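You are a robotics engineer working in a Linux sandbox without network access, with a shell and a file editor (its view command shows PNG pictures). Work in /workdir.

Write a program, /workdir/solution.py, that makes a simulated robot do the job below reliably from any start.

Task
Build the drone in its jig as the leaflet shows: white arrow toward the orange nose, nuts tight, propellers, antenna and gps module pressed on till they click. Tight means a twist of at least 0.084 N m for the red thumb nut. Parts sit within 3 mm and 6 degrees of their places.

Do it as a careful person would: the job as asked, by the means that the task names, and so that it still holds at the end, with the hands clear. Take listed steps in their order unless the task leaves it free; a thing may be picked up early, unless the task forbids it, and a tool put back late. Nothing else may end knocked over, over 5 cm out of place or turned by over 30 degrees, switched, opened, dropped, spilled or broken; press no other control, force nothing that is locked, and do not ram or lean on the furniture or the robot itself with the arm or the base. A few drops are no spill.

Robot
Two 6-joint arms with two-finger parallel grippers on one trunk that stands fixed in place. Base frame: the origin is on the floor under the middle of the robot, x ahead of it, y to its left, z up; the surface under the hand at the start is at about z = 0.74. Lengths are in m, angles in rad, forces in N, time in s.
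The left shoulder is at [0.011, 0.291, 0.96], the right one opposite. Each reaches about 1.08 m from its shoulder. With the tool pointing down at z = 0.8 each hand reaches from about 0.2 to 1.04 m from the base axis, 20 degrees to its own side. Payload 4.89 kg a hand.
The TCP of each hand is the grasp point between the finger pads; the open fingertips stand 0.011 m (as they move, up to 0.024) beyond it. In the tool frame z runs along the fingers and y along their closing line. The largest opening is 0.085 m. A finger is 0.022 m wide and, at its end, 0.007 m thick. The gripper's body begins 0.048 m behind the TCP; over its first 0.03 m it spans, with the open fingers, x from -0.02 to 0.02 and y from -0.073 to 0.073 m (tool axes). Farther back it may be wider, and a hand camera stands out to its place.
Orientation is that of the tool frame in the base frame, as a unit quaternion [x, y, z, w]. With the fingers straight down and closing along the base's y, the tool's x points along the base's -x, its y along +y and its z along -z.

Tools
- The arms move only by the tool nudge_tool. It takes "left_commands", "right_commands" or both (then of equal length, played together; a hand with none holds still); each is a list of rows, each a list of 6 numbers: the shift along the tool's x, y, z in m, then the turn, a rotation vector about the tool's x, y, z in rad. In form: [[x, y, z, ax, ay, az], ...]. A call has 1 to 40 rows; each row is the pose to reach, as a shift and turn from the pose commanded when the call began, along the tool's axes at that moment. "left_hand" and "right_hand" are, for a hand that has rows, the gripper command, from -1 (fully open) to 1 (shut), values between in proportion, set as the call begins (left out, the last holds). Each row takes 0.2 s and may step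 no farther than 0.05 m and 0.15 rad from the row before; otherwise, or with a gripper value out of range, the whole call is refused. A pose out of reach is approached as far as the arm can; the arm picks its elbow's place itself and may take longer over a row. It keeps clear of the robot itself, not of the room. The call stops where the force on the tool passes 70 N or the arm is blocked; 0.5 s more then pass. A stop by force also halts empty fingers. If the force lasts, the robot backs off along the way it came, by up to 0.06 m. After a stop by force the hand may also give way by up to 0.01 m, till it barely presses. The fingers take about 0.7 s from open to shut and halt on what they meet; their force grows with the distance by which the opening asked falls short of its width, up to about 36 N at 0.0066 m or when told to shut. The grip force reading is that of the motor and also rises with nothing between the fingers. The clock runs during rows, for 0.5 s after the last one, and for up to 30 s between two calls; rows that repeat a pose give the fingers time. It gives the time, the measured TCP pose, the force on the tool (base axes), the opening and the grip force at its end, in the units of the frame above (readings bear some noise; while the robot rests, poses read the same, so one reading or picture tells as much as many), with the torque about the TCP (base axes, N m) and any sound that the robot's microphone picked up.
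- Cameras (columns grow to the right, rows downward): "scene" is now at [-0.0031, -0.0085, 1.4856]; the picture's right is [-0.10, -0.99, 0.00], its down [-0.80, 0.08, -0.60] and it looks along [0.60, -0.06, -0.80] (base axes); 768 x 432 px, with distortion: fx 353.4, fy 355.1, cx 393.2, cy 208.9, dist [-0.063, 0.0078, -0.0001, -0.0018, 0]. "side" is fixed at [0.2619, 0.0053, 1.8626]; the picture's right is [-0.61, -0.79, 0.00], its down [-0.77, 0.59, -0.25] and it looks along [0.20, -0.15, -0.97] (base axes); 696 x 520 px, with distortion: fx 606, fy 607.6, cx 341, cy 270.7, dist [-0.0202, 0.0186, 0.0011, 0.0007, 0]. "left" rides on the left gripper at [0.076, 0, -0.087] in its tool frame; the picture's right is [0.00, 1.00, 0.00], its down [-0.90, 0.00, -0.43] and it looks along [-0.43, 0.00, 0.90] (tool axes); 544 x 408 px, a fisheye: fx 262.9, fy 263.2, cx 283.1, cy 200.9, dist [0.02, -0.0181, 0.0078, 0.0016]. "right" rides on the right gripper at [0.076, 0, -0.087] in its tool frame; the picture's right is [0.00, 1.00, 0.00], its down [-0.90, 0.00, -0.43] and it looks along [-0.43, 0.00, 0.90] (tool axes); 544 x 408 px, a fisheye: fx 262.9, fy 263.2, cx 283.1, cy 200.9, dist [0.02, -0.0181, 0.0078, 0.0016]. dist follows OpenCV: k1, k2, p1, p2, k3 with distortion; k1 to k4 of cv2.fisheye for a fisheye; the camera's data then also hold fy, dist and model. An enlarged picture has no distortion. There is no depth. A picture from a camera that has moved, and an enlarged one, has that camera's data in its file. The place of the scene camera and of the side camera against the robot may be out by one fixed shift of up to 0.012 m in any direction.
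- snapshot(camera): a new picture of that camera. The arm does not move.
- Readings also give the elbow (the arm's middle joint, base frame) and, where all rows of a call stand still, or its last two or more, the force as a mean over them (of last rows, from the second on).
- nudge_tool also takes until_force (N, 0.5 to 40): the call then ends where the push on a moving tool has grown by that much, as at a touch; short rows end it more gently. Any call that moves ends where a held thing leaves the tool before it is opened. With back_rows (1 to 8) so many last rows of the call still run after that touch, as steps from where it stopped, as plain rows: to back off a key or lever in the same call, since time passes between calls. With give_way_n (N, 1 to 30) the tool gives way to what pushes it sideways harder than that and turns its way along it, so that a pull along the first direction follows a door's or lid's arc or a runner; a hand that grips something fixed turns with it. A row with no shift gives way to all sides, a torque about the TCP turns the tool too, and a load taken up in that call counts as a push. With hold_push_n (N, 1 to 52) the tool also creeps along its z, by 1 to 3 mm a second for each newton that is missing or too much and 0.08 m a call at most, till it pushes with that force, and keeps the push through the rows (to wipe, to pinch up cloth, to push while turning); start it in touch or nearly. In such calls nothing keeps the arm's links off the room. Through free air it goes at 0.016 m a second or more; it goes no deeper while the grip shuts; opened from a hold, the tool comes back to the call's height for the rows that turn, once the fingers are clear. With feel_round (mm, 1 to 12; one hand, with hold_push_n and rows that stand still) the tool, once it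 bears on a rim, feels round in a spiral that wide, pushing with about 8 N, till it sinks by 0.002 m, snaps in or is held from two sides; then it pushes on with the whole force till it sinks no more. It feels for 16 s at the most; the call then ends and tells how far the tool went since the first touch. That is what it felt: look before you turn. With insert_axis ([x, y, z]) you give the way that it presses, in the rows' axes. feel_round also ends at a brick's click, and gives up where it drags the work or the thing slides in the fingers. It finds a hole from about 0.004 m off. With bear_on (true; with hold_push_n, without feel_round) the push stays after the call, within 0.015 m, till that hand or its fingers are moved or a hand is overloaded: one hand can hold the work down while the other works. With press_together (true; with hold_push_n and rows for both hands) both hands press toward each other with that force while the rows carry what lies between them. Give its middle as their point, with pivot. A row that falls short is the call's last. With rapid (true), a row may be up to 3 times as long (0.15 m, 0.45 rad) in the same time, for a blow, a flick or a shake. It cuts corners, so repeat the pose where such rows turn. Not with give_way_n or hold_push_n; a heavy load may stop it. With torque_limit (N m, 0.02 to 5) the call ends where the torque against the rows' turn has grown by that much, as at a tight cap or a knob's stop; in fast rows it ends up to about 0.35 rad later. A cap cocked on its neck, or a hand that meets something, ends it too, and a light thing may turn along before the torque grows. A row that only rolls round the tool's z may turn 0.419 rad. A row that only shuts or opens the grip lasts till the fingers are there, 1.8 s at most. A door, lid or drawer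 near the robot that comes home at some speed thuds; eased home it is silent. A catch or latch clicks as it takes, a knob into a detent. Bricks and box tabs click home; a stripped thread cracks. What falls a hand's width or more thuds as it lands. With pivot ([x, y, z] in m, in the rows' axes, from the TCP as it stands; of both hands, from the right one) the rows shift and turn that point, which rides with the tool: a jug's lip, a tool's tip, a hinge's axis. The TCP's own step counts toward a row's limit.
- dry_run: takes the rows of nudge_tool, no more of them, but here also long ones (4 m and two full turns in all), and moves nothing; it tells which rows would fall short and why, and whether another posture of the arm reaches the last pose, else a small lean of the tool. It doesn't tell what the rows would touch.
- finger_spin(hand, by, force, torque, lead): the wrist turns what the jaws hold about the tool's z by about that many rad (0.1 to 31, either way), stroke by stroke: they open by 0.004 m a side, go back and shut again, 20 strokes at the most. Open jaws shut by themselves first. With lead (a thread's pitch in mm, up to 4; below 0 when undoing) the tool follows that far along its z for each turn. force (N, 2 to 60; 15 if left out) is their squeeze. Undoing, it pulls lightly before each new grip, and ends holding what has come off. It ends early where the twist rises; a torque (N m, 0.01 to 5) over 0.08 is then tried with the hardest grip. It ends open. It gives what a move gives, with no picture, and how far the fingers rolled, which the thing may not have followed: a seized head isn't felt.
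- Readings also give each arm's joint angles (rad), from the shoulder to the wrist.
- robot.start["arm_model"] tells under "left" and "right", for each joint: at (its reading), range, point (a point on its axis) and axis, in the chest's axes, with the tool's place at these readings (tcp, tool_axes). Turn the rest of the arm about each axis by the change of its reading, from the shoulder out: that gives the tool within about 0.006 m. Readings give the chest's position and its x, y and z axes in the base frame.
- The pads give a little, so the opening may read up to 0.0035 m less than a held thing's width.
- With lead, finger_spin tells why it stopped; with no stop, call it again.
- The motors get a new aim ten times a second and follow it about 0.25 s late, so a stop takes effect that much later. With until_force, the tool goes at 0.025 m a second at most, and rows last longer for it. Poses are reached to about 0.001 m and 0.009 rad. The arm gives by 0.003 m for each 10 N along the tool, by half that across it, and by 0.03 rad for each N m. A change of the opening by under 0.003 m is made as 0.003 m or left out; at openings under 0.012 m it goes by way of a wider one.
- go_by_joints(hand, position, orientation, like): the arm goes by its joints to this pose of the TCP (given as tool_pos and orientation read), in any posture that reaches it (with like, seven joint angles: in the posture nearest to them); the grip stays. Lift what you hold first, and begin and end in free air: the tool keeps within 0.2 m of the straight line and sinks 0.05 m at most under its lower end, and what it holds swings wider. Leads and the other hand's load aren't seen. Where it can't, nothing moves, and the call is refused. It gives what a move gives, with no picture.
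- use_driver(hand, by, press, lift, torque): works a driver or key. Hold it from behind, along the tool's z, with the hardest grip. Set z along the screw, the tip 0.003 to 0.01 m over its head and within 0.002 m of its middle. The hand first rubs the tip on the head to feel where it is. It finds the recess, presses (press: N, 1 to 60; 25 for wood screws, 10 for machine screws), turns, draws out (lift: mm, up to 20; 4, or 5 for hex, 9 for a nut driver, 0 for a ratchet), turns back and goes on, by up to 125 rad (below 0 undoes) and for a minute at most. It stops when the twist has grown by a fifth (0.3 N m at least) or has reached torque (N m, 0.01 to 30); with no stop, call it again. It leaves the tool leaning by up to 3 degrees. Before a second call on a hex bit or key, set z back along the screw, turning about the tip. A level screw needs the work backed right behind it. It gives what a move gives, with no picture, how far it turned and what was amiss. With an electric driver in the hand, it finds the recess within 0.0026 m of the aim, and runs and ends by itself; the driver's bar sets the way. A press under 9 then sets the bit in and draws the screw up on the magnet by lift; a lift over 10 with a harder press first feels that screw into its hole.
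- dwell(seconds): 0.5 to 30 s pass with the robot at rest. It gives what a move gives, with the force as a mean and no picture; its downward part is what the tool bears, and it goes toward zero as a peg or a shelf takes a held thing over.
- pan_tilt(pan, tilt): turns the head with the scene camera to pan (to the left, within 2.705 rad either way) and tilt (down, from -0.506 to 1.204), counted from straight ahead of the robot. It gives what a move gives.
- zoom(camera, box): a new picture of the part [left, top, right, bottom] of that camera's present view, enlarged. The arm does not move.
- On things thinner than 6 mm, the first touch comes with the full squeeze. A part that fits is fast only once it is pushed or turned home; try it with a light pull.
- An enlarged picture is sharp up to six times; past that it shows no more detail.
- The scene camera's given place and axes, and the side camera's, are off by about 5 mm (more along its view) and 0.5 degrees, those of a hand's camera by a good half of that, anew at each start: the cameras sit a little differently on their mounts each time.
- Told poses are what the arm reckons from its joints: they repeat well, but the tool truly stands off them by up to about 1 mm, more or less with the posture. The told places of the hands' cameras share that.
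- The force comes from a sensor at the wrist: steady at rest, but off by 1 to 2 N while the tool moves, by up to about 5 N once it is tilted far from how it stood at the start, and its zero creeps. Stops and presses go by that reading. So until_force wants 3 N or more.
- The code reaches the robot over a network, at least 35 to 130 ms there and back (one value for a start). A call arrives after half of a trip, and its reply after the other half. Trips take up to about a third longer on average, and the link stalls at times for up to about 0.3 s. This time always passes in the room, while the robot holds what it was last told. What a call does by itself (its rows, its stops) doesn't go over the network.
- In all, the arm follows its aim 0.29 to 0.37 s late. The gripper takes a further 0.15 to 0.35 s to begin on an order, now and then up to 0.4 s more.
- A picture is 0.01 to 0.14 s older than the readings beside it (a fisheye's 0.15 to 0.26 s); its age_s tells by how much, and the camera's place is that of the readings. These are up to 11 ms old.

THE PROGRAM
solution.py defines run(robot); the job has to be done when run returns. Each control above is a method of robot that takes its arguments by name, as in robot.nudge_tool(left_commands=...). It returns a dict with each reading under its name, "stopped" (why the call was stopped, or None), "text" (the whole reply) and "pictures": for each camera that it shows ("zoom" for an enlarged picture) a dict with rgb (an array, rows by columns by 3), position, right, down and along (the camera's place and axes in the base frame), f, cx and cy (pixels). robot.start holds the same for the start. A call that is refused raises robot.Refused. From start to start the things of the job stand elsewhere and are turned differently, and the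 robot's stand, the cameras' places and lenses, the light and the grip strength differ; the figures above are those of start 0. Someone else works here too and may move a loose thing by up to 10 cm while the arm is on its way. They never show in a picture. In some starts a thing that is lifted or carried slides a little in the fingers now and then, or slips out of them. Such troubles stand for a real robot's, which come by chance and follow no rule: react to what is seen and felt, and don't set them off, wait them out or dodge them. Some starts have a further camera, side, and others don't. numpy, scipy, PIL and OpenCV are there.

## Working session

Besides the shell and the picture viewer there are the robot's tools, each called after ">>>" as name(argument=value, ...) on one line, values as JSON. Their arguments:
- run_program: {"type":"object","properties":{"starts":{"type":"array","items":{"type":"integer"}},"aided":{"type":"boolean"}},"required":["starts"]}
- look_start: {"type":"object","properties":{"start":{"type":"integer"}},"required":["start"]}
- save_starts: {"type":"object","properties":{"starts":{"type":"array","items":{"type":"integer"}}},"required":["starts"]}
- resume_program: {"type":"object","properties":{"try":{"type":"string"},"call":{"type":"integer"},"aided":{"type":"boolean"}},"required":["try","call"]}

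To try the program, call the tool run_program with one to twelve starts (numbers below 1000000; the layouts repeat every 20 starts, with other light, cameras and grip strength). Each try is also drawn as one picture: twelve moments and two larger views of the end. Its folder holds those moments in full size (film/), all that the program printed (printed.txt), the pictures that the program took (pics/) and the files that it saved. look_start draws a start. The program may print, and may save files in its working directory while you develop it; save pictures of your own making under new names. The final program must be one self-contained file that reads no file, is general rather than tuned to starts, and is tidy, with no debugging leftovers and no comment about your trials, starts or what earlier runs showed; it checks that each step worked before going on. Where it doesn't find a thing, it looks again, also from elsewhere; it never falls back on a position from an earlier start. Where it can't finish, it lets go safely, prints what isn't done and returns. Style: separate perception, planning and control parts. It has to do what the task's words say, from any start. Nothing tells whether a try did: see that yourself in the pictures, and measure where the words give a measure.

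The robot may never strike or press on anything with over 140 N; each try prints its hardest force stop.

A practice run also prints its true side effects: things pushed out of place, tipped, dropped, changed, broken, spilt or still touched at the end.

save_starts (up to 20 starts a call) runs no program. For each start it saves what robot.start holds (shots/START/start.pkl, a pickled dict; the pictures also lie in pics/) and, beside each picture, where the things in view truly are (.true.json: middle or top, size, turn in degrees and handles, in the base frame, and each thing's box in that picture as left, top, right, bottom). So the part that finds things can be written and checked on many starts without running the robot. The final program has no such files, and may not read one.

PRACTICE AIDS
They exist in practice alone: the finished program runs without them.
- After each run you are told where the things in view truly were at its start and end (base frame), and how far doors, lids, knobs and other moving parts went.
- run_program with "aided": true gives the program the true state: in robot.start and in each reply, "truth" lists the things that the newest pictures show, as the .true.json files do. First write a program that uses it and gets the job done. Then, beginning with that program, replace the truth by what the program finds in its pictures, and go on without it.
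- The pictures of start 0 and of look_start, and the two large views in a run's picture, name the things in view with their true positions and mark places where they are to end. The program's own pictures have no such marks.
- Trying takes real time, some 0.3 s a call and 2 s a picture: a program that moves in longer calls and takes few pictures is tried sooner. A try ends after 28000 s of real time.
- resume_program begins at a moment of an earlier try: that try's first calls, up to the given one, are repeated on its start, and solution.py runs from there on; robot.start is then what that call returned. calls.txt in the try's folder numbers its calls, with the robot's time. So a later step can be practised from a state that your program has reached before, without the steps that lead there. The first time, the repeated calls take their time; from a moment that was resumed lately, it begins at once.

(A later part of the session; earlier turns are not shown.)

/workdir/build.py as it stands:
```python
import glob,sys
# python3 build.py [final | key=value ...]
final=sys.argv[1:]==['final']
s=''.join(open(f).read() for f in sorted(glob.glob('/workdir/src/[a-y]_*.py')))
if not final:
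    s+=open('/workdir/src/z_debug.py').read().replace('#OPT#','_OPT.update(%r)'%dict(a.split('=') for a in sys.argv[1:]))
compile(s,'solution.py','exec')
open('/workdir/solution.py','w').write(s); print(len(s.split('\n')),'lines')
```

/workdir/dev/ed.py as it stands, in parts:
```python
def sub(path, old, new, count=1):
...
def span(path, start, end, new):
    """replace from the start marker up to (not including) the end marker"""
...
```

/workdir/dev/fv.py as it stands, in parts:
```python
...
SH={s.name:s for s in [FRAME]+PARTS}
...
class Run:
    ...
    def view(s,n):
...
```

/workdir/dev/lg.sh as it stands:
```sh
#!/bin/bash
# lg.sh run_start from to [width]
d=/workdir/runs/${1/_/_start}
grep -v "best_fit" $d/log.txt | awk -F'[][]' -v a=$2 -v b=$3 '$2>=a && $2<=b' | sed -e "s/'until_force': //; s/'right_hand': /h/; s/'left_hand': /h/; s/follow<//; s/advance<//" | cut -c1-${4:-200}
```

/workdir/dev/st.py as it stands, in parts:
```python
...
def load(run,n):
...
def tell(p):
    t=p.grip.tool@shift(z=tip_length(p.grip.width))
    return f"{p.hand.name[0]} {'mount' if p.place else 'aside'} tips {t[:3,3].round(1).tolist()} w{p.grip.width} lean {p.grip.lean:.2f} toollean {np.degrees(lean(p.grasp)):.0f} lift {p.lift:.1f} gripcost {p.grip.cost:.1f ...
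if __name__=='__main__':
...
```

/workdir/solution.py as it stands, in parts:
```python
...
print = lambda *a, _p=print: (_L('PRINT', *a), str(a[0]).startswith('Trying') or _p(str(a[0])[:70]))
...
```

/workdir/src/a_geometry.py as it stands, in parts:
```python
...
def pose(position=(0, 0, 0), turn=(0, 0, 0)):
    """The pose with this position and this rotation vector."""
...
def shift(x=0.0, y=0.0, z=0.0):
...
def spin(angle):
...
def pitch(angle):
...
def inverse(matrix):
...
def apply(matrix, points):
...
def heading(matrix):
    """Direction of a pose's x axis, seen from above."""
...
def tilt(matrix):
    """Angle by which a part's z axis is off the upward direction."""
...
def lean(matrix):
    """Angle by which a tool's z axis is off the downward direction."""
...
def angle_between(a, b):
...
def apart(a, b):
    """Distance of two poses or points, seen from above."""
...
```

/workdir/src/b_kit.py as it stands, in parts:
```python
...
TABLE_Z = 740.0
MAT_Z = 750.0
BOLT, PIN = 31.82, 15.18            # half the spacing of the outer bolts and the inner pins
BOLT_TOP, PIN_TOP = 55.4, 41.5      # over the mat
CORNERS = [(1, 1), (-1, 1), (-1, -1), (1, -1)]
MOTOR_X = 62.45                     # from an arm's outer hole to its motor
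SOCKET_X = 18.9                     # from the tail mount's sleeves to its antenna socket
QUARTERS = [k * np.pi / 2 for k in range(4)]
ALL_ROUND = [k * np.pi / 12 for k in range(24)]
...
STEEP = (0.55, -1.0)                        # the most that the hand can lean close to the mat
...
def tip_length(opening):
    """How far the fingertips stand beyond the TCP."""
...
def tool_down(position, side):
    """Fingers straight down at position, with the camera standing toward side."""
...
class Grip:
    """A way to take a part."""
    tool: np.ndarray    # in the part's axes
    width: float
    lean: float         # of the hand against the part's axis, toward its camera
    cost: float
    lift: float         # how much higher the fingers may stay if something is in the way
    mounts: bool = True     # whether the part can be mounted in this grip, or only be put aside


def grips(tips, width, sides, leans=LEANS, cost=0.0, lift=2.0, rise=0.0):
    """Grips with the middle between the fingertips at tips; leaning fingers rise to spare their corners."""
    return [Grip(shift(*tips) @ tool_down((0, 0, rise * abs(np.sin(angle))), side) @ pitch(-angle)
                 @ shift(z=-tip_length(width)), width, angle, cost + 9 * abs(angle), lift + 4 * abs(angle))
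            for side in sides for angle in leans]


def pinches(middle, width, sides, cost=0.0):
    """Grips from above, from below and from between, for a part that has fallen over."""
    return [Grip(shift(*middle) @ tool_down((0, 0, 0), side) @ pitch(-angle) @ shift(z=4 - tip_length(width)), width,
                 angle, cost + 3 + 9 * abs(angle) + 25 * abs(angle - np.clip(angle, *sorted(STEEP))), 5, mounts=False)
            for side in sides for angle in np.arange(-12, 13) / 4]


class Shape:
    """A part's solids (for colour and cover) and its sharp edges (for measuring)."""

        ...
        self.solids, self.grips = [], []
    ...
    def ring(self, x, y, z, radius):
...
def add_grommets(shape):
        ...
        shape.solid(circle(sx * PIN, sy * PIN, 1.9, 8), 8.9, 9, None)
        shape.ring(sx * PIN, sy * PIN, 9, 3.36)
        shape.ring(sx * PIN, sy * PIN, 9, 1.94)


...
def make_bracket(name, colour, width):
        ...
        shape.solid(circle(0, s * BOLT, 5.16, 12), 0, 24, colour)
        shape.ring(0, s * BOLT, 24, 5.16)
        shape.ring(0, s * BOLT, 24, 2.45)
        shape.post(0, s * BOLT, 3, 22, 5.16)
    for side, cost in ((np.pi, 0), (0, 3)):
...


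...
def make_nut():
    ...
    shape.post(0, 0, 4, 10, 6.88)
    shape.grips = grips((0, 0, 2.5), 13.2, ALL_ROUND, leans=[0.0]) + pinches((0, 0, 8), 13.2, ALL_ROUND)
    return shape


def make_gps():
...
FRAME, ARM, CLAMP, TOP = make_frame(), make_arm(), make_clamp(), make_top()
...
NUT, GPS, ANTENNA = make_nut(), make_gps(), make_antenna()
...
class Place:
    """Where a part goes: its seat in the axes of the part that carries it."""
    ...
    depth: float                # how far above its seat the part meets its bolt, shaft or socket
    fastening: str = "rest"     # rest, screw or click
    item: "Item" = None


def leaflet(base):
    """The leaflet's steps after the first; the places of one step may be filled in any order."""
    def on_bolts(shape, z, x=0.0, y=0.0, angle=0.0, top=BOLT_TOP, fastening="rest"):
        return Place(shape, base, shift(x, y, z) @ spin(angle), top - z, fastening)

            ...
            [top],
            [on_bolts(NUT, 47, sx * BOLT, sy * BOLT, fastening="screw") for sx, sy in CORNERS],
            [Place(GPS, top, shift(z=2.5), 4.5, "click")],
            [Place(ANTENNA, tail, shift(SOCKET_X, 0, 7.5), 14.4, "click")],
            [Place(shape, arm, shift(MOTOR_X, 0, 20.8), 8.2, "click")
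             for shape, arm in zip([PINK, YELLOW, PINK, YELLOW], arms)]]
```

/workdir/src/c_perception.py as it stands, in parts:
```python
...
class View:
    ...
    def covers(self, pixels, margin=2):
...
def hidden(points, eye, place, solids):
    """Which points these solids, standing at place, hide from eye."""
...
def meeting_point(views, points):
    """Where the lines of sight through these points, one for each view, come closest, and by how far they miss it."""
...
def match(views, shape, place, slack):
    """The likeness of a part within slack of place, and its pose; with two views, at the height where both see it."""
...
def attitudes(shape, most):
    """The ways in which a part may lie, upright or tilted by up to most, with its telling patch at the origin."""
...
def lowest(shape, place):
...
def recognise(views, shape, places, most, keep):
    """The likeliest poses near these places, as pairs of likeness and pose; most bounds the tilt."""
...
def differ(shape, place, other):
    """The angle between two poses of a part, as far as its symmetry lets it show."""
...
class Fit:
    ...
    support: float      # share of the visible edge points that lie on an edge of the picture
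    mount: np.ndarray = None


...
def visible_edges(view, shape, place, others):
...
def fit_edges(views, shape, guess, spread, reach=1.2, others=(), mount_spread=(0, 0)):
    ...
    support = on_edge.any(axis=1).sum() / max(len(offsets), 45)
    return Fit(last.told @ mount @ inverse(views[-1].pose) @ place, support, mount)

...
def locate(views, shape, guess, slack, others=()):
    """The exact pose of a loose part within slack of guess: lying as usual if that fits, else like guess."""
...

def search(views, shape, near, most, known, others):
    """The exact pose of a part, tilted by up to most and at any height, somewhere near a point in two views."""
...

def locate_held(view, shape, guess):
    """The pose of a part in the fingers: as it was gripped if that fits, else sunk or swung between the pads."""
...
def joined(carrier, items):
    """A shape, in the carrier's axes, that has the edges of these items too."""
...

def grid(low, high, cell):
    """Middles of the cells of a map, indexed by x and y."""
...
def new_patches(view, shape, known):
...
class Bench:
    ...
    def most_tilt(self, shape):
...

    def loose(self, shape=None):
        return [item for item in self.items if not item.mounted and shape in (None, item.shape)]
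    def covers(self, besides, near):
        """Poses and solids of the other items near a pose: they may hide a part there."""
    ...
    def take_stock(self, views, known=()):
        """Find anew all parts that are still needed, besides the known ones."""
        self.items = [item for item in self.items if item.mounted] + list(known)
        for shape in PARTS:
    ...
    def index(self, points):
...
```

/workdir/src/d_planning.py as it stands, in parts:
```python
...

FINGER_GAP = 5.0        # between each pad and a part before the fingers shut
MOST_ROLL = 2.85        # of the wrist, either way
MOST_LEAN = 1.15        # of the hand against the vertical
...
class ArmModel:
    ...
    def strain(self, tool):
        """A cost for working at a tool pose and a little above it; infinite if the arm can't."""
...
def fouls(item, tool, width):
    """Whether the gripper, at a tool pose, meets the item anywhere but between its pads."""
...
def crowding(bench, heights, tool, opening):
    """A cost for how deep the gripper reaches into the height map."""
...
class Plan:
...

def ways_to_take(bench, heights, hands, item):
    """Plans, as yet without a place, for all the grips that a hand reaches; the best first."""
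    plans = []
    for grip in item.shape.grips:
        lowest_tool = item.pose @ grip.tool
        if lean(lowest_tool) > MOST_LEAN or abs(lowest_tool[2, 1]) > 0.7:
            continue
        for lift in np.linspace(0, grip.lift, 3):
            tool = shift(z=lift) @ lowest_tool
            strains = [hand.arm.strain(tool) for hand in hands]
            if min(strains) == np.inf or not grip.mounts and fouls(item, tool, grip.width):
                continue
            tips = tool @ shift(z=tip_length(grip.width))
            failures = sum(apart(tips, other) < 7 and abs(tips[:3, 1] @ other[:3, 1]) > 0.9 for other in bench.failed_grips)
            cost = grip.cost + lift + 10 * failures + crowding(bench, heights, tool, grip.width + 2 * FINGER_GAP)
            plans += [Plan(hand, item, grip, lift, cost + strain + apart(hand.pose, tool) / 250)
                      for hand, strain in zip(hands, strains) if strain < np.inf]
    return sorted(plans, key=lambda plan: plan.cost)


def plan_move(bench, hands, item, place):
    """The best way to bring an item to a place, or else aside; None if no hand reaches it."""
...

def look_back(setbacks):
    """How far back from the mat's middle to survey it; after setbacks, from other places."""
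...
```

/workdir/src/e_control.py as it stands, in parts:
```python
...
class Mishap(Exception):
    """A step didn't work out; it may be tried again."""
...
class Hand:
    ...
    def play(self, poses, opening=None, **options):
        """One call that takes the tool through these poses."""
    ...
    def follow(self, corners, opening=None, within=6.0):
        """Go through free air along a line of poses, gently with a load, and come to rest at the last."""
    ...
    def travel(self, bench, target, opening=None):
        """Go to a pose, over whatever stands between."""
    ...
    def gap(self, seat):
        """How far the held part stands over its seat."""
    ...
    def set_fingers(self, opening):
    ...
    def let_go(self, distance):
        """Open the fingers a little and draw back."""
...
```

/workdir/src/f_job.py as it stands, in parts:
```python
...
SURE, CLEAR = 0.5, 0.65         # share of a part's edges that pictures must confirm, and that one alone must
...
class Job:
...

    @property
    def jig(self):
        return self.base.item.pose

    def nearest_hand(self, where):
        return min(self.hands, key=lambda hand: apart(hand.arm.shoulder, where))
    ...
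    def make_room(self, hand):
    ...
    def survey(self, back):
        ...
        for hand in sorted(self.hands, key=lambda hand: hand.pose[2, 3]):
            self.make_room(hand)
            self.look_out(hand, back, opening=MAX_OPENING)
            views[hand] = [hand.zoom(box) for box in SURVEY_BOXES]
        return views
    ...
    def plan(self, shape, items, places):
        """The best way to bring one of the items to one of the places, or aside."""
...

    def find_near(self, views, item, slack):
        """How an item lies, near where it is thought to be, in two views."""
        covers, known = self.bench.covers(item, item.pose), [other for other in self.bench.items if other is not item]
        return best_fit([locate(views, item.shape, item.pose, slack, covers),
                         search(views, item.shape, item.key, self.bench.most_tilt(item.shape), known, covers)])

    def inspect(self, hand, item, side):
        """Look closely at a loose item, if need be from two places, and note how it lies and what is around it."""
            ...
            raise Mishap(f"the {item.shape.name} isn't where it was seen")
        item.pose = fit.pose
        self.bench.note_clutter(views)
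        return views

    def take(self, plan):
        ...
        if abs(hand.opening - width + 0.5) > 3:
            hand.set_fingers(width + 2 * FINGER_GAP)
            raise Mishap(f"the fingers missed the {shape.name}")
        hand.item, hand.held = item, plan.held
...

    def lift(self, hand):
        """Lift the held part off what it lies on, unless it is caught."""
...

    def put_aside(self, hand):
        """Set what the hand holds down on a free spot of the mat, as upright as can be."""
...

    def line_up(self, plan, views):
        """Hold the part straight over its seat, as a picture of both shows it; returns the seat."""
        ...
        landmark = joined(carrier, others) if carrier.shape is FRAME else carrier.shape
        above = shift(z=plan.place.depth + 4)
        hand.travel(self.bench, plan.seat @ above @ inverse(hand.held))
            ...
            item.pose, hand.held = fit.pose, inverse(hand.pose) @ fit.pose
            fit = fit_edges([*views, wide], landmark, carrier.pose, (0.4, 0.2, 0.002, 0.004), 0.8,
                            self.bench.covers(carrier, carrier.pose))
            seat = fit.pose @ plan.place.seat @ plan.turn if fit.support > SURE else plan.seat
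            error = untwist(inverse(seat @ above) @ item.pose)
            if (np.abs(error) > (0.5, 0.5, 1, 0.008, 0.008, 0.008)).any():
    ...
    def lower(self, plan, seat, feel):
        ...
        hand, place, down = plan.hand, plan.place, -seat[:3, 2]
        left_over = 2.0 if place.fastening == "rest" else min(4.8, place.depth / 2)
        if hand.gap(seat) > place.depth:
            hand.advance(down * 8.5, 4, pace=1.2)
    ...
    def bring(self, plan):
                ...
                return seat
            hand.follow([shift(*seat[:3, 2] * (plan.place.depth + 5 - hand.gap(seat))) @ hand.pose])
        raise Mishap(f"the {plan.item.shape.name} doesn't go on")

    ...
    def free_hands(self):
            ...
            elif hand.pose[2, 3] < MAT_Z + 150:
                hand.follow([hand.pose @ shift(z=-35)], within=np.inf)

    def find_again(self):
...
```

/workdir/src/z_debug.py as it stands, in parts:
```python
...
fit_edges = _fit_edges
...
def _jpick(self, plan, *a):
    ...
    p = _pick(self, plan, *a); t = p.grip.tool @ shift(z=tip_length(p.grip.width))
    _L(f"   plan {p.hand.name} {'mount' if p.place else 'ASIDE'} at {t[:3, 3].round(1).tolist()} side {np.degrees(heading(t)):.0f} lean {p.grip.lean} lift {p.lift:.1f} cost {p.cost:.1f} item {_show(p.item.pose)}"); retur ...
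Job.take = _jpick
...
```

```bash
cd /workdir && sed -i 's/^grep/grep/' dev/lg.sh; dev/lg.sh 018_20 69 111 150 | grep -E "===|plan|lower|MISHAP|fit line|STOP|seated" | head -20; dev/lg.sh 018_20 660 745 150 | grep -E "===|plan|lower|MISHAP|STOP|seated|held|TEXT" | head -24; dev/lg.sh 018_37 181 200 150 | head -12;  cd dev; K=0.5 C=5 python3 fv.py 018_20 74 88p 110 663 690 743 018_37 173p 185p 018_36 128 145
```

```text
[72] === motor arm left at (626.6,-87.8,793.3 y45.0 l18.6) cost 3.0 cpu 38 real 330
[82]    plan left mount at [31.0, 0.0, -3.0] side 180 lean 0.0 lift 0.0 cost 2.4 item (626.5,-88.2,793.6 y44.9 l18.5)
[85]    fit line_up<bring base plate v[84] (597.1,-118.2,750.0 y179.3 l0.1) s0.63 d(-1.99 -1.33 -0.02 | 0.1 -0.1 -0.5)
[88]    fit line_up<bring base plate v[87] (596.7,-119.3,750.1 y-179.9 l0.0) s0.25 d(-1.63 -0.22 0.05 | 0.0 0.0 0.3)
[91]    fit line_up<bring base plate v[90] (596.8,-118.3,750.0 y180.0 l0.0) s0.46 d(-1.69 -1.25 -0.01 | 0.0 -0.0 0.2)
[93] t168 l lower r8 {4} -> (648.4,-65.1,823.5 y-134.8 l1.3) F[0.2, -0.9, 8.7] w14.0 
[94] t170 l lower r13 {8} -> (647.7,-64.6,805.9 y-134.8 l1.3) F[-0.2, -0.1, -1.6] w14.0 STOP row 8 (left hand): touch
[95] t172 l lower r20 {4} -> (647.5,-64.7,802.2 y-134.8 l1.3) F[-0.4, 0.2, -0.8] w14.0 STOP row 7 (left hand): touch
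[95]    lower motor arm False gap 17.5
[99]    fit line_up<bring base plate v[98] (593.8,-119.8,750.0 y179.8 l0.0) s0.16 d(1.28 0.29 0.03 | -0.0 -0.0 -0.1)
[102]    fit line_up<bring base plate v[101] (595.9,-119.5,750.0 y179.8 l0.0) s0.17 d(-0.84 -0.00 0.02 | 0.0 0.0 -0.1)
[104] t183 l lower r8 {4} -> (643.7,-69.3,818.3 y-135.5 l18.1) F[0.4, -0.2, 0.2] w14.0 
[105] t186 l lower r12 {8} -> (644.3,-69.1,784.8 y-135.4 l17.8) F[-0.3, 0.3, 3.4] w14.0 
[106] t187 l lower r1  -> (644.2,-69.1,785.0 y-135.4 l17.9) F[0.0, 0.0, 1.6] w14.0 
[107] t190 l lower r7 {4} -> (644.5,-69.2,780.9 y-135.5 l17.7) F[0.0, -0.2, 1.2] w14.0 STOP row 7 (left hand): touch
[107]    lower motor arm True gap 0.8
[110]    fit locate_seated<mount motor arm v[110] (627.4,-87.6,766.5 y44.3 l3.3) s0.74 d(0.43 -0.09 3.52 | 0.4 3.2 -0.5)
[110] MISHAP the motor arm doesn't sit in its place
[660] === antenna right at (692.9,-168.1,757.0 y-6.7 l92.2) cost 23.1 cpu 151 real 2997
[672]    plan left mount at [0.0, 0.0, 51.1] side 180 lean 0.55 lift 4.2 cost 18.9 item (691.9,-168.9,758.2 y-22.8 l91.1)
[677]    fit locate_held<line_up antenna v[677] (649.1,-120.0,797.3 y-30.6 l0.7) s0.60 d(2.36 0.81 0.86 | -0.1 -0.1 -0.0)
[680]    fit locate_held<line_up antenna v[680] (647.7,-120.0,796.6 y-30.6 l0.3) s0.59 d(0.57 0.01 0.20 | 0.4 -0.9 -0.0)
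[682] t1087 l lower r8 {4} -> (631.1,-110.4,858.2 y149.7 l29.6) F[0.7, -0.7, 0.2] w16.1 
[683] t1088 l lower r3 {8} -> (630.8,-110.2,852.7 y149.7 l29.6) F[0.9, -0.8, 0.3] w16.1 
[684] t1090 l lower r6 {4} -> (630.7,-110.4,846.2 y149.7 l29.6) F[0.8, -0.8, 0.3] w16.1 
[684]    lower antenna True gap -2.9
[690]    fit locate_seated<mount antenna v[690] (643.4,-123.7,779.4 y-30.6 l2.2) s0.32 d(-0.53 -4.81 1.72 | -1.0 0.9 0.0)
[690] MISHAP the antenna doesn't sit in its place
[703] === antenna right at (647.7,-117.3,858.0 y-180.0 l177.9) cost 118.2 cpu 156 real 3113
[714]    plan right ASIDE at [-1.8, -3.1, 58.7] side 60 lean -2.0 lift 2.5 cost 115.9 item (647.3,-117.7,857.5 y180.0 l177.7)
[716] t1143 r put_aside r17 {3} -> (647.1,144.0,793.4 y119.9 l57.2) F[0.5, -0.2, 3.8] w15.6 STOP row 14 (right hand): touch
[718] === antenna right at (660.3,119.2,752.4 y-132.7 l57.3) cost 6.3 cpu 158 real 3170
[723] MISHAP the right hand fell short
[731] === antenna left at (627.2,163.4,750.0 y0.0 l0.0) cost 1.0 cpu 160 real 3195
[741]    plan left mount at [0.0, 0.0, 52.4] side 0 lean -1.0 lift 3.0 cost 19.0 item (663.4,115.6,757.8 y-147.8 l90.2)
[743] MISHAP the tail mount isn't seen in its place
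[181] === clamp plate left at (700.0,-80.0,794.7 y79.7 l162.8) cost 60.4 cpu 84 real 792
[182] t328 l hover r7  -> (726.1,-57.4,915.6 y-139.3 l0.2) F[0.1, 0.6, 0.3] w85.1 
[184] t330 l hover r3  -> (670.2,-45.5,906.8 y-139.3 l0.3) F[0.3, 0.2, 0.2] w85.1 
[186] t335 l travel r8 {h0.388} -> (632.0,-120.9,842.8 y-137.0 l58.1) F[2.4, -1.4, 1.1] w25.9 
[186] MISHAP the left hand fell short
[186] PRINT Trying again: the left hand fell short.
[187] t336 l free_hands r3  -> (606.6,-136.5,861.7 y-137.0 l58.1) F[2.5, -1.6, 0.1] w25.9 
[188] t339 l hover r11  -> (616.0,309.6,1047.2 y179.7 l6.8) F[0.8, 0.2, -0.1] w25.9 
[189] t342 r hover r8 {h-1.0} -> (734.2,-79.9,902.4 y179.9 l0.2) F[-0.4, -0.2, -0.4] w84.8 
[191] t343 r hover r3 {h-1.0} -> (689.6,-120.9,896.4 y-179.7 l0.3) F[0.2, 0.7, 0.1] w84.8 
[193] t348 r hover r8 {h-1.0} -> (623.7,-320.0,1090.0 y-179.9 l6.8) F[0.2, -0.8, -0.3] w84.8 
[196] t350 r hover r4  -> (613.6,-450.1,1050.5 y179.5 l6.8) F[-0.6, -0.6, -1.1] w84.8 
```

View /tmp/a.png

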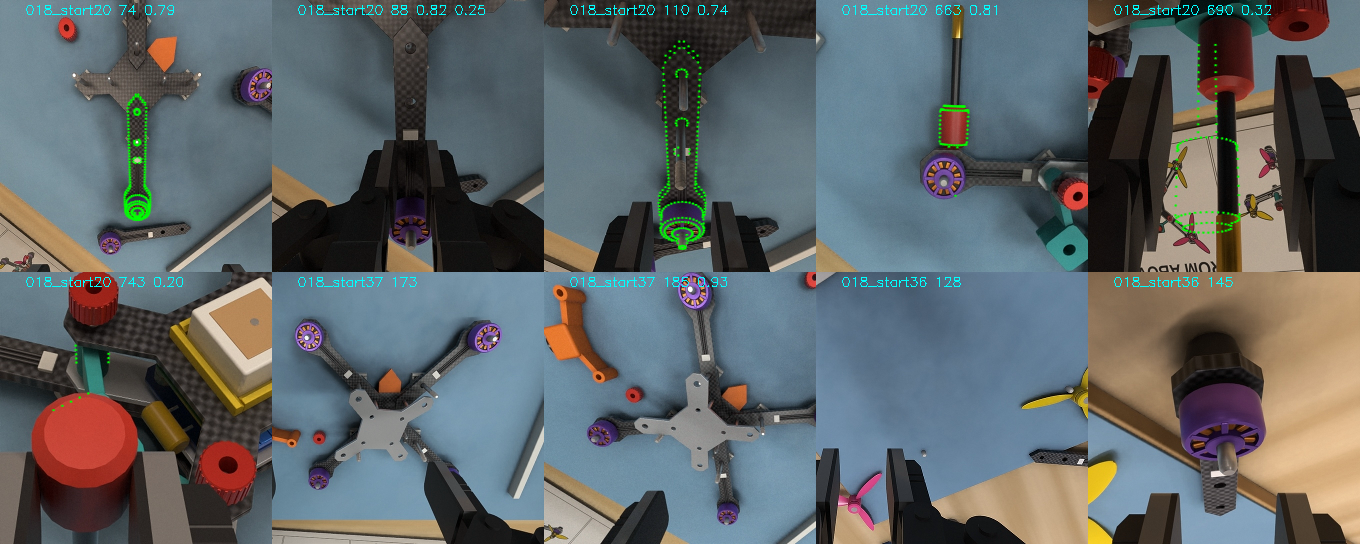

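```bash
cd /workdir/dev && cat > rank.py <<'E'
from fv import *
import collections
def merit(views,sh,f,w=1.0): return f['support']+w*match(views,sh,f['pose'],1)[0]-0.03*tilt(f['pose'])
for s in sys.argv[1:]:
    R=Run(s); G=collections.defaultdict(list)
    for f in R.fits:
        if len(f['views'])==2 and ('search' in f['who'] or 'find_near' in f['who']): G[f['n'],f['shape']].append(f)
    last=None
    for (n,name),fs in G.items():
        sh=SH[name]; views=[R.view(k) for k in fs[0]['views']]
        a=max(fs,key=lambda f:f['support'])
        if a['support']<0.5: continue
        fs=[f for f in fs if f['support']>a['support']-0.25]
        ms=[merit(views,sh,f) for f in fs]; b=fs[int(np.argmax(ms))]; ma=ms[[f is a for f in fs].index(True)]
        if differ(sh,a['pose'],b['pose'])>0.4 or tilt(b['pose'])>2.2:
            print(s,n,name[:8],f"old tilt {np.degrees(tilt(a['pose'])):.0f} s{a['support']:.2f} m{ma:.2f} | new tilt {np.degrees(tilt(b['pose'])):.0f} s{b['support']:.2f} m{max(ms):.2f} diff {np.degrees(differ(sh,a['pose'],b['pose'])):.0f}")
E
python3 rank.py 018_20 018_26 018_32 018_33 018_34 018_36 018_37 018_38 2>&1 | head -50
```

```text
(no output)
```

```bash
cd /workdir/dev && python3 - <<'E'
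from fv import *
import collections
R=Run('018_33'); print(collections.Counter((f['who'],len(f['views'])) for f in R.fits))
E
```

```text
Counter({('best_fit<locate', 2): 121, ('best_fit<locate', 1): 36, ('locate_held<line_up', 1): 11, ('line_up<bring', 1): 11, ('locate_seated<mount', 1): 9, ('calibrate<calibrate', 1): 8, ('best_fit<locate', 3): 5, ('calibrate<calibrate', 4): 2})
```

```bash
cd /workdir/dev && sed -i "s/ and ('search' in f\['who'\] or 'find_near' in f\['who'\])/ and 'locate' in f['who']/" rank.py && python3 rank.py 018_20 018_26 018_32 018_33 018_34 018_36 018_37 018_38 2>&1 | head -50
```

```text
018_20 653 antenna old tilt 92 s0.81 m1.36 | new tilt 73 s0.69 m1.50 diff 165
018_20 665 antenna old tilt 91 s0.85 m1.40 | new tilt 88 s0.69 m1.45 diff 180
018_20 696 antenna old tilt 178 s0.98 m1.58 | new tilt 2 s0.83 m1.61 diff 180
018_20 708 antenna old tilt 178 s0.96 m1.55 | new tilt 2 s0.83 m1.64 diff 180
018_26 220 camera p old tilt 176 s0.87 m1.58 | new tilt 3 s0.84 m1.68 diff 180
018_33 241 top plat old tilt 153 s0.93 m1.50 | new tilt 27 s0.88 m1.68 diff 180
018_36 92 motor ar old tilt 169 s0.83 m1.34 | new tilt 7 s0.82 m1.54 diff 175
018_36 139 motor ar old tilt 173 s0.87 m1.42 | new tilt 2 s0.78 m1.51 diff 173
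018_37 63 motor ar old tilt 159 s0.66 m1.13 | new tilt 159 s0.66 m1.13 diff 0
018_37 174 clamp pl old tilt 163 s0.91 m1.68 | new tilt 17 s0.90 m1.75 diff 180
018_37 185 clamp pl old tilt 161 s0.93 m1.69 | new tilt 17 s0.90 m1.74 diff 178
018_37 192 clamp pl old tilt 162 s0.95 m1.71 | new tilt 17 s0.89 m1.74 diff 180
018_37 203 clamp pl old tilt 162 s0.90 m1.69 | new tilt 17 s0.89 m1.73 diff 179
018_37 210 clamp pl old tilt 163 s0.97 m1.75 | new tilt 17 s0.91 m1.76 diff 180
018_37 221 clamp pl old tilt 161 s0.93 m1.70 | new tilt 17 s0.89 m1.74 diff 178
018_37 228 clamp pl old tilt 163 s0.95 m1.72 | new tilt 17 s0.91 m1.75 diff 180
018_37 239 clamp pl old tilt 161 s0.94 m1.71 | new tilt 17 s0.91 m1.75 diff 178
018_37 246 clamp pl old tilt 161 s0.95 m1.72 | new tilt 17 s0.91 m1.75 diff 178
018_37 257 clamp pl old tilt 161 s0.92 m1.70 | new tilt 17 s0.90 m1.75 diff 178
018_37 264 clamp pl old tilt 161 s0.96 m1.75 | new tilt 17 s0.91 m1.76 diff 178
018_37 275 clamp pl old tilt 161 s0.94 m1.71 | new tilt 17 s0.90 m1.74 diff 178
018_37 282 clamp pl old tilt 161 s0.98 m1.75 | new tilt 17 s0.92 m1.76 diff 178
018_37 293 clamp pl old tilt 162 s0.89 m1.67 | new tilt 17 s0.89 m1.73 diff 178
018_37 300 clamp pl old tilt 162 s0.95 m1.73 | new tilt 17 s0.92 m1.77 diff 180
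018_37 485 camera p old tilt 172 s0.88 m1.64 | new tilt 7 s0.84 m1.76 diff 180
018_37 498 camera p old tilt 176 s0.79 m1.43 | new tilt 176 s0.79 m1.43 diff 0
018_37 509 camera p old tilt 176 s0.80 m1.48 | new tilt 176 s0.80 m1.48 diff 0
018_37 517 camera p old tilt 176 s0.82 m1.46 | new tilt 176 s0.82 m1.46 diff 0
018_37 528 camera p old tilt 176 s0.77 m1.46 | new tilt 176 s0.77 m1.46 diff 0
018_37 536 camera p old tilt 176 s0.83 m1.49 | new tilt 176 s0.83 m1.49 diff 0
018_37 547 camera p old tilt 176 s0.78 m1.46 | new tilt 176 s0.78 m1.46 diff 0
018_37 576 camera p old tilt 179 s0.84 m1.62 | new tilt 0 s0.74 m1.63 diff 180
018_38 380 gps modu old tilt 180 s0.97 m1.69 | new tilt 180 s0.97 m1.69 diff 0
018_38 391 gps modu old tilt 179 s1.00 m1.76 | new tilt 179 s1.00 m1.76 diff 0
```

```bash
cd /workdir/dev && K=0.5 C=5 python3 fv.py 018_20 696p 018_26 220p 018_37 63p 485p 498p 576p 018_38 380p 391p 018_36 92p 139p
```

```text
(no output)
```

View /tmp/a.png

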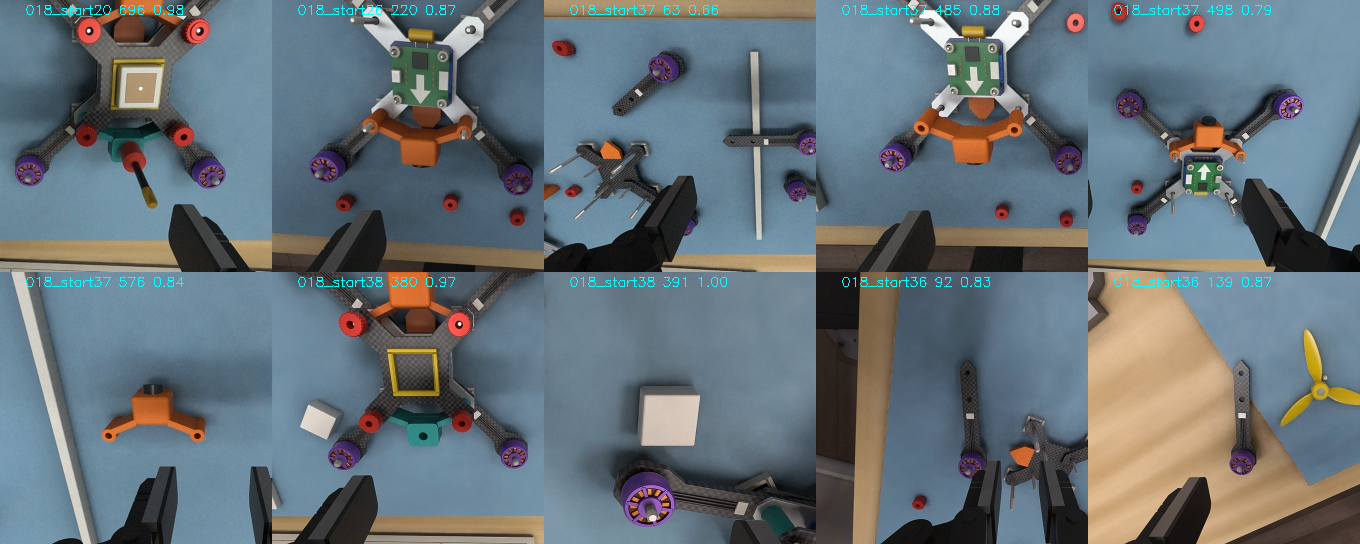

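```bash
cd /workdir/dev && cat > rank.py <<'E'
from fv import *
import collections
out=[]
for s in sys.argv[1:]:
    R=Run(s); G=collections.defaultdict(list)
    for f in R.fits:
        if len(f['views'])==2 and 'locate' in f['who']: G[f['n'],f['shape']].append(f)
    for (n,name),fs in G.items():
        sh=SH[name]; views=[R.view(k) for k in fs[0]['views']]
        a=max(fs,key=lambda f:f['support'])
        if a['support']<0.5: continue
        fs=[f for f in fs if f['support']>0.4]
        out.append((s,n,name,[(f['pose'],f['support'],sum(visible_edges(v,sh,f['pose'],f['others']).sum() for v in views),match(views,sh,f['pose'],1)[0]) for f in fs]))
pickle.dump(out,open('/tmp/rank.pkl','wb'))
E
python3 rank.py 018_20 018_26 018_32 018_33 018_34 018_36 018_37 018_38; cat > t1.py <<'E'
from fv import *
last=None
for s,n,name,c in pickle.load(open('/tmp/rank.pkl','rb')):
    sh=SH[name]; N=max(x[2] for x in c)
    m=[(x[1]-0.4)*x[2]/N*1.5+x[3]-0.03*tilt(x[0]) for x in c]
    b=c[int(np.argmax(m))]; a=max(c,key=lambda x:x[1])
    rivals=[(mm,x) for mm,x in zip(m,c) if differ(sh,x[0],b[0])>2 and abs(tilt(x[0])-tilt(b[0]))>1.5 or (differ(sh,x[0],b[0])>2.5 and sh.symmetry==0)]
    r=max(rivals,key=lambda t:t[0]) if rivals else None
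    key=(s,name,round(tilt(b[0])),r and round(max(m)-r[0],1))
    if key!=last and (tilt(b[0])>2.2 or r and max(m)-r[0]<0.2 or differ(sh,a[0],b[0])>0.4):
        f=lambda x:f"t{np.degrees(tilt(x[0])):.0f} s{x[1]:.2f} n{x[2]} l{x[3]:.2f}"
        print(s[4:],n,name[:9],'|',f(b),'|',r and f(r[1])+f" margin {max(m)-r[0]:.2f}")
    last=key
E
python3 t1.py | head -50
```

```text
20 392 thumb nut | t7 s0.80 n147 l0.91 | t169 s0.72 n168 l0.90 margin 0.14
20 413 thumb nut | t10 s0.79 n145 l0.90 | t178 s0.73 n171 l0.91 margin 0.08
20 434 thumb nut | t9 s0.77 n146 l0.91 | t178 s0.72 n173 l0.92 margin 0.08
20 455 thumb nut | t9 s0.77 n147 l0.91 | t178 s0.72 n174 l0.92 margin 0.07
20 476 thumb nut | t9 s0.77 n147 l0.91 | t166 s0.66 n168 l0.89 margin 0.20
20 488 thumb nut | t2 s0.73 n134 l0.91 | t179 s0.62 n173 l0.91 margin 0.14
20 518 thumb nut | t10 s0.79 n147 l0.91 | t178 s0.71 n173 l0.92 margin 0.12
20 530 thumb nut | t2 s0.75 n134 l0.93 | t179 s0.63 n172 l0.92 margin 0.16
20 539 thumb nut | t9 s0.78 n147 l0.91 | t177 s0.69 n174 l0.92 margin 0.12
20 565 thumb nut | t1 s0.73 n134 l0.92 | t179 s0.63 n172 l0.92 margin 0.13
20 653 antenna | t73 s0.69 n213 l0.85 | t92 s0.81 n178 l0.59 margin 0.18
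20 665 antenna | t88 s0.69 n210 l0.81 | t91 s0.85 n168 l0.60 margin 0.11
20 696 antenna | t2 s0.83 n196 l0.78 | t178 s0.98 n184 l0.70 margin 0.01
20 708 antenna | t2 s0.83 n187 l0.81 | t178 s0.96 n150 l0.68 margin 0.19
26 220 camera po | t3 s0.84 n288 l0.84 | t176 s0.87 n198 l0.80 margin 0.31
34 349 thumb nut | t1 s0.84 n140 l0.94 | t179 s0.66 n179 l0.95 margin 0.20
36 92 motor arm | t7 s0.82 n570 l0.73 | t169 s0.83 n267 l0.59 margin 0.54
36 139 motor arm | t2 s0.78 n565 l0.72 | t173 s0.87 n280 l0.64 margin 0.38
37 63 motor arm | t20 s0.57 n476 l0.56 | t159 s0.66 n257 l0.55 margin 0.12
37 174 clamp pla | t17 s0.90 n456 l0.86 | t163 s0.91 n127 l0.86 margin 0.62
37 300 clamp pla | t17 s0.92 n456 l0.86 | t162 s0.95 n110 l0.86 margin 0.65
37 485 camera po | t7 s0.84 n306 l0.92 | t172 s0.88 n199 l0.85 margin 0.35
37 498 camera po | t176 s0.79 n220 l0.74 | None
37 576 camera po | t0 s0.74 n342 l0.88 | t179 s0.84 n213 l0.87 margin 0.21
38 258 thumb nut | t1 s0.81 n128 l0.91 | t176 s0.67 n168 l0.89 margin 0.18
38 380 gps modul | t180 s0.97 n108 l0.81 | None
```

```bash
cd /workdir && mkdir -p old/v018 && cp src/*.py old/v018/ && cat src/a_geometry.py | sed -n 1,134p | grep -nE "^def |^import|^from" | head -50 && cd dev && cat > e1.py <<'E'
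from ed import *
# --- kit
span('b','def pinches(','class Shape:','''def pinches(middle, width, sides, cost=0.0):
    """Grips from all round, also by the pads' edges, for a part that has fallen over or into a corner."""
    return [Grip(shift(*middle) @ tool_down((0, 0, 0), side) @ pitch(-angle) @ shift(x, 0, 4 - tip_length(width)), width,
                 cost + 3 + abs(x) / 2 + 9 * abs(angle) + 25 * abs(angle - np.clip(angle, *sorted(STEEP))), 3, False)
            for side in sides for angle in np.arange(-12, 13) / 4 for x in (0, -8, 8)]


''')
sub('b','''    lean: float         # of the hand against the part's axis, toward its camera
''','')
sub('b','width, angle, cost + 9 * abs(angle), lift + 4 * abs(angle))','width, cost + 9 * abs(angle), lift + 4 * abs(angle))')
sub('b','''CORNERS = [(1, 1), (-1, 1), (-1, -1), (1, -1)]
''','''CORNERS = [(1, 1), (-1, 1), (-1, -1), (1, -1)]
BOLT_TIPS = [(sx * half, sy * half, top) for half, top in ((BOLT, BOLT_TOP), (PIN, PIN_TOP)) for sx, sy in CORNERS]
''')
sub('b','''        shape.ring(sx * PIN, sy * PIN, 9, 3.36)
        shape.ring(sx * PIN, sy * PIN, 9, 1.94)
''','''        for z, radius in itertools.product((0, 9), (1.94, 3.36)):
            shape.ring(sx * PIN, sy * PIN, z, radius)
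''')
sub('b','''        shape.ring(0, s * BOLT, 24, 5.16)
        shape.ring(0, s * BOLT, 24, 2.45)
''','''        for z, radius in itertools.product((0, 24), (2.45, 5.16)):
            shape.ring(0, s * BOLT, z, radius)
''')
sub('b','''pinches((0, 0, 8), 13.2, ALL_ROUND)
''','''pinches((0, 0, 8), 13.2, ALL_ROUND)
    on_its_side = shift(z=5.5) @ pose(turn=(np.pi / 2, 0, 0))
    shape.grips += [replace(grip, tool=on_its_side @ grip.tool, cost=40) for grip in pinches((0, 0, 0), 11, (0, np.pi))]
''')
sub('b','''    fastening: str = "rest"     # rest, screw or click
''','''    fastening: str = "rest"     # rest, screw or click
    proud: float = 2.0          # how far above its seat the part may stop before it is fastened
''')
sub('b','''top=BOLT_TOP, fastening="rest"):
        return Place(shape, base, shift(x, y, z) @ spin(angle), top - z, fastening)''','''top=BOLT_TOP):
        return Place(shape, base, shift(x, y, z) @ spin(angle), top - z)''')
sub('b','[on_bolts(NUT, 47, sx * BOLT, sy * BOLT, fastening="screw") for','[replace(on_bolts(NUT, 47, sx * BOLT, sy * BOLT), fastening="screw", proud=6.4) for')
sub('b','4.5, "click")]','4.5, "click", 2.3)]')
sub('b','14.4, "click")]','14.4, "click", 4.8)]')
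sub('b','8.2, "click")','8.2, "click", 4.1)')
# --- perception
sub('c','''    mount: np.ndarray = None
''','''    points: int = 0     # how many are visible
    mount: np.ndarray = None
''')
sub('c','@ place, support, mount)','@ place, support, len(offsets), mount)')
span('c','def search(','def locate_held(','''def search(views, shape, guess, slack, most, known, others):
    """The exact pose of a part in two views: within slack of guess, or farther off at any height, tilted by up to most."""
    points, near = [], apply(guess, shape.key_point)
    for pair in itertools.product(*(new_patches(view, shape, known)[:6] for view in views)):
        point, miss = meeting_point(views, pair)
        if miss < 0.4 * shape.key_radius and TABLE_Z - 5 < point[2] < MAT_Z + 100:
            points.append(point)
    sightings = []
    for point, bound in itertools.product(sorted(points, key=lambda point: apart(point, near))[:3], (0, most)):
        places = [shift(*point) @ attitude for attitude in attitudes(shape, bound)]
        places = [place for place in places if lowest(shape, place) > TABLE_Z - 0.7 * shape.key_radius]
        sightings += [(likeness - 0.03 * tilt(place), place) for likeness, place in recognise(views, shape, places, bound, 6)]
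    sightings.sort(key=lambda sighting: -sighting[0])
    fits = [locate(views, shape, guess, slack, others)] + [locate(views, shape, place, 6, others) for _, place in sightings[:8]]
    count = max(fit.points for fit in fits) + 1
    return max(fits, key=lambda fit: (1.5 * (fit.support - 0.4) * fit.points / count
                                      + match(views, shape, fit.pose, 1)[0] - 0.03 * tilt(fit.pose)))


''')
sub('c','''def grid(low''','''def locate_carrier(views, carrier, mounted, others):
    """The pose of the part that is to carry another one; the base plate is known by all that is mounted on it."""
    shape = joined(carrier, [item for item in mounted if item is not carrier]) if carrier.shape is FRAME else carrier.shape
    still = fit_edges(views, shape, carrier.pose, (0.4, 0.2, 0.002, 0.004), 0.8, others)
    if still.support > 0.6:
        return still
    moved = fit_edges(views, shape, carrier.pose, (3, 0.2, 0.002, 0.02), 3.0, others)
    return moved if moved.support > still.support + 0.08 else still


def grid(low''')
sub('c','''    def loose(self, shape=None):''','''    @property
    def mounted(self):
        return [item for item in self.items if item.mounted]

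    def loose(self, shape=None):''')
sub('c','self.items = [item for item in self.items if item.mounted] + list(known)','self.items = self.mounted + list(known)')
# --- planning
sub('d','FINGER_GAP = 5.0','FINGER_GAP = 3.0')
span('d','def ways_to_take(','def plan_move(','''def ways_to_take(bench, heights, hands, item):
    """Plans, as yet without a place, for the grips that a hand reaches; the best first."""
    plans, least = [], np.inf
    for grip in sorted(item.shape.grips, key=lambda grip: grip.cost):
        lowest_tool = item.pose @ grip.tool
        if grip.cost > least and not grip.mounts or lean(lowest_tool) > MOST_LEAN or abs(lowest_tool[2, 1]) > 0.7:
            continue
        for lift in np.linspace(0, grip.lift, 3):
            tool = shift(z=lift) @ lowest_tool
            strains = [hand.arm.strain(tool) + apart(hand.pose, tool) / 250 for hand in hands]
            cost = (grip.cost + lift + crowding(bench, heights, tool, grip.width + 2 * FINGER_GAP)
                    + 7 * failures(bench, tool @ shift(z=tip_length(grip.width))))
            if grip.mounts or cost + min(strains) < least and not fouls(item, tool, grip.width):
                least = min(least, cost + min(strains))
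                plans += [Plan(hand, item, grip, lift, cost + strain) for hand, strain in zip(hands, strains) if strain < np.inf]
    return sorted(plans, key=lambda plan: plan.cost)


''')
sub('d','''def ways_to_take(''','''def failures(bench, tips):
    """How often grips have failed with the fingertips about there; one from the same direction counts twice."""
    return sum(1 + (angle_between(tips, other) < 0.2) for other in bench.failed_grips
               if apart(tips, other) < 7 and abs(tips[:3, 1] @ other[:3, 1]) > 0.9)


def ways_to_take(''')
sub('d','''def look_back(''','''def way_off(jig, shape, place):
    """The poses through which a part is lifted; one that hangs on a bolt is levelled about it and drawn off."""
    normal, poses, height = place[:3, 2], [place], 24
    for tip in apply(jig, np.array(BOLT_TIPS)):
        if tilt(place) < 0.8 and hidden(tip[None] - (0, 0, 45), tip, place, shape.solids)[0]:
            hole = tip + (0, 0, normal @ (apply(place, (0, 0, 2)) - tip) / normal[2])
            turn = np.cross(normal, (0, 0, 1)) / np.sinc(tilt(place) / np.pi)
            poses = [shift(*hole) @ pose(turn=share * turn) @ shift(*-hole) @ place for share in np.linspace(0, 1, 9)]
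            rise = (apply(place, shape.corners) - apply(poses[-1], shape.corners))[:, 2].max()
            poses = [shift(z=z) @ turned_pose for z, turned_pose in zip(np.linspace(0, rise, 9), poses)]
            height = max(MAT_Z + BOLT_TOP + 4 - poses[-1][2, 3], 10)
            break
    return poses[1:] + [shift(z=z) @ poses[-1] for z in np.linspace(0, height, int(height / 5) + 2)[1:]]


def look_back(''')
# --- job
span('f','    def find_near(','    def inspect(','''    def find_near(self, views, item, slack):
        """How an item lies, near where it is thought to be, in two views."""
        known = [other for other in self.bench.items if other is not item]
        return search(views, item.shape, item.pose, slack, self.bench.most_tilt(item.shape), known,
                      self.bench.covers(item, item.pose))

''')
sub('f','''        self.make_room(hand)
        hand.travel(self.bench, plan.grasp @ shift(z=-over)''','''        self.make_room(hand)
        self.bench.failed_grips.append(plan.grasp @ shift(z=tip_length(width)))
        hand.travel(self.bench, plan.grasp @ shift(z=-over)''')
sub('f','''        item.pose = fit.pose
        self.bench.failed_grips.append(plan.grasp @ shift(z=tip_length(width)))
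''','''        item.pose = fit.pose
''')
sub('f','''            hand.set_fingers(width + 2 * FINGER_GAP)
''','''            hand.set_fingers(max(hand.opening, width) + 2 * FINGER_GAP)
''')
span('f','    def lift(','    def put_aside(','''    def pull(self, hand, poses, limit):
        """Take the held part through these poses, unless it is caught."""
        item = hand.item
        if hand.play([where @ inverse(hand.held) for where in poses], until_force=limit)["stopped"]:
            hand.let_go(30)
            raise Mishap(f"the {item.shape.name} is caught")

    def lift(self, hand):
        self.pull(hand, way_off(self.jig, hand.item.shape, hand.pose @ hand.held), 12)

''')
span('f','    def line_up(','        above = shift(z=plan.place.depth + 4)','''    def see_seat(self, plan, views):
        """Where the views show the seat; should the drone have shifted, the bench's map follows it."""
        carrier = plan.place.carrier.item
        fit = locate_carrier(views, carrier, self.bench.mounted, self.bench.covers(carrier, carrier.pose))
        if fit.support < 0.2:
            raise Mishap(f"the {carrier.shape.name} isn't seen in its place")
        if fit.support < 0.35:
            return plan.seat
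        if carrier.shape is FRAME and apart(fit.pose, carrier.pose) > 1.2:
            motion = shift(*fit.pose[:2, 3], MAT_Z) @ spin(heading(fit.pose)) @ inverse(carrier.pose)
            for item in self.bench.mounted:
                item.pose = motion @ item.pose
        return fit.pose @ plan.place.seat @ plan.turn

    def line_up(self, plan, views):
        """Hold the part straight over its seat, as a picture of both shows it; returns the seat."""
        hand, item, carrier = plan.hand, plan.item, plan.place.carrier.item
''')
sub('f','''            fit = fit_edges([*views, wide], landmark, carrier.pose, (0.4, 0.2, 0.002, 0.004), 0.8,
                            self.bench.covers(carrier, carrier.pose))
            seat = fit.pose @ plan.place.seat @ plan.turn if fit.support > SURE else plan.seat
''','''            seat = self.see_seat(plan, [*views, wide])
''')
sub('f','''        left_over = 2.0 if place.fastening == "rest" else min(4.8, place.depth / 2)
''','')
s=open('/workdir/src/f_job.py').read().replace('left_over','place.proud'); open('/workdir/src/f_job.py','w').write(s)
sub('f','''            hand.follow([shift(*seat[:3, 2] * (plan.place.depth + 5 - hand.gap(seat))) @ hand.pose])
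''','''            rises = np.linspace(0, plan.place.depth + 5 - hand.gap(seat), 8)[1:]
            self.pull(hand, [shift(*seat[:3, 2] * rise) @ hand.pose @ hand.held for rise in rises], 6)
''')
sub('f','''                hand.follow([hand.pose @ shift(z=-35)], within=np.inf)
''','''                hand.let_go(35)
''')
sub('z',' lean {p.grip.lean} lift',' lean {np.degrees(lean(p.grip.tool)):.0f} lift')
E
python3 e1.py && sed -i 's/ lean {p.grip.lean:.2f} toollean/ lean {np.degrees(lean(p.grip.tool)):.0f} toollean/' st.py && cd .. && python3 build.py && cat dev/lib.py | head -8
```

```text
7:import itertools
8:from collections import Counter
9:from copy import copy
10:from dataclasses import dataclass, replace
11:from functools import cached_property, lru_cache
13:import cv2
14:import numpy as np
15:from scipy.optimize import least_squares
16:from scipy.spatial.distance import cdist
17:from scipy.spatial.transform import Rotation
24:def pose(position=(0, 0, 0), turn=(0, 0, 0)):
32:def shift(x=0.0, y=0.0, z=0.0):
36:def spin(angle):
40:def pitch(angle):
44:def twist(vector):
48:def untwist(matrix):
52:def inverse(matrix):
59:def apply(matrix, points):
63:def heading(matrix):
68:def tilt(matrix):
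73:def lean(matrix):
78:def angle_between(a, b):
82:def turned_like(matrix, other):
88:def wrap(angle, period=2 * np.pi):
92:def apart(a, b):
98:def circle(x, y, radius, count=16, phase=0.0):
103:def rectangle(x0, x1, y0, y1):
107:def turned(points, angle):
112:def at_height(points, z):
117:def inside(outline, points):
126:def crosses(outline, starts, ends):
2202 lines
# development only: loads the sources as one namespace
import glob,pickle,json,sys,time
sys.path.insert(0,'/workdir')
for _f in sorted(glob.glob('/workdir/src/[a-y]_*.py')): exec(compile(open(_f).read(),_f,'exec'),globals())
from mont import mont
cv2.setNumThreads(1)
def tp(pr): 
    T=np.eye(4); T[:3,:3]=pr[1]; T[:3,3]=pr[0]*1000; return T
```

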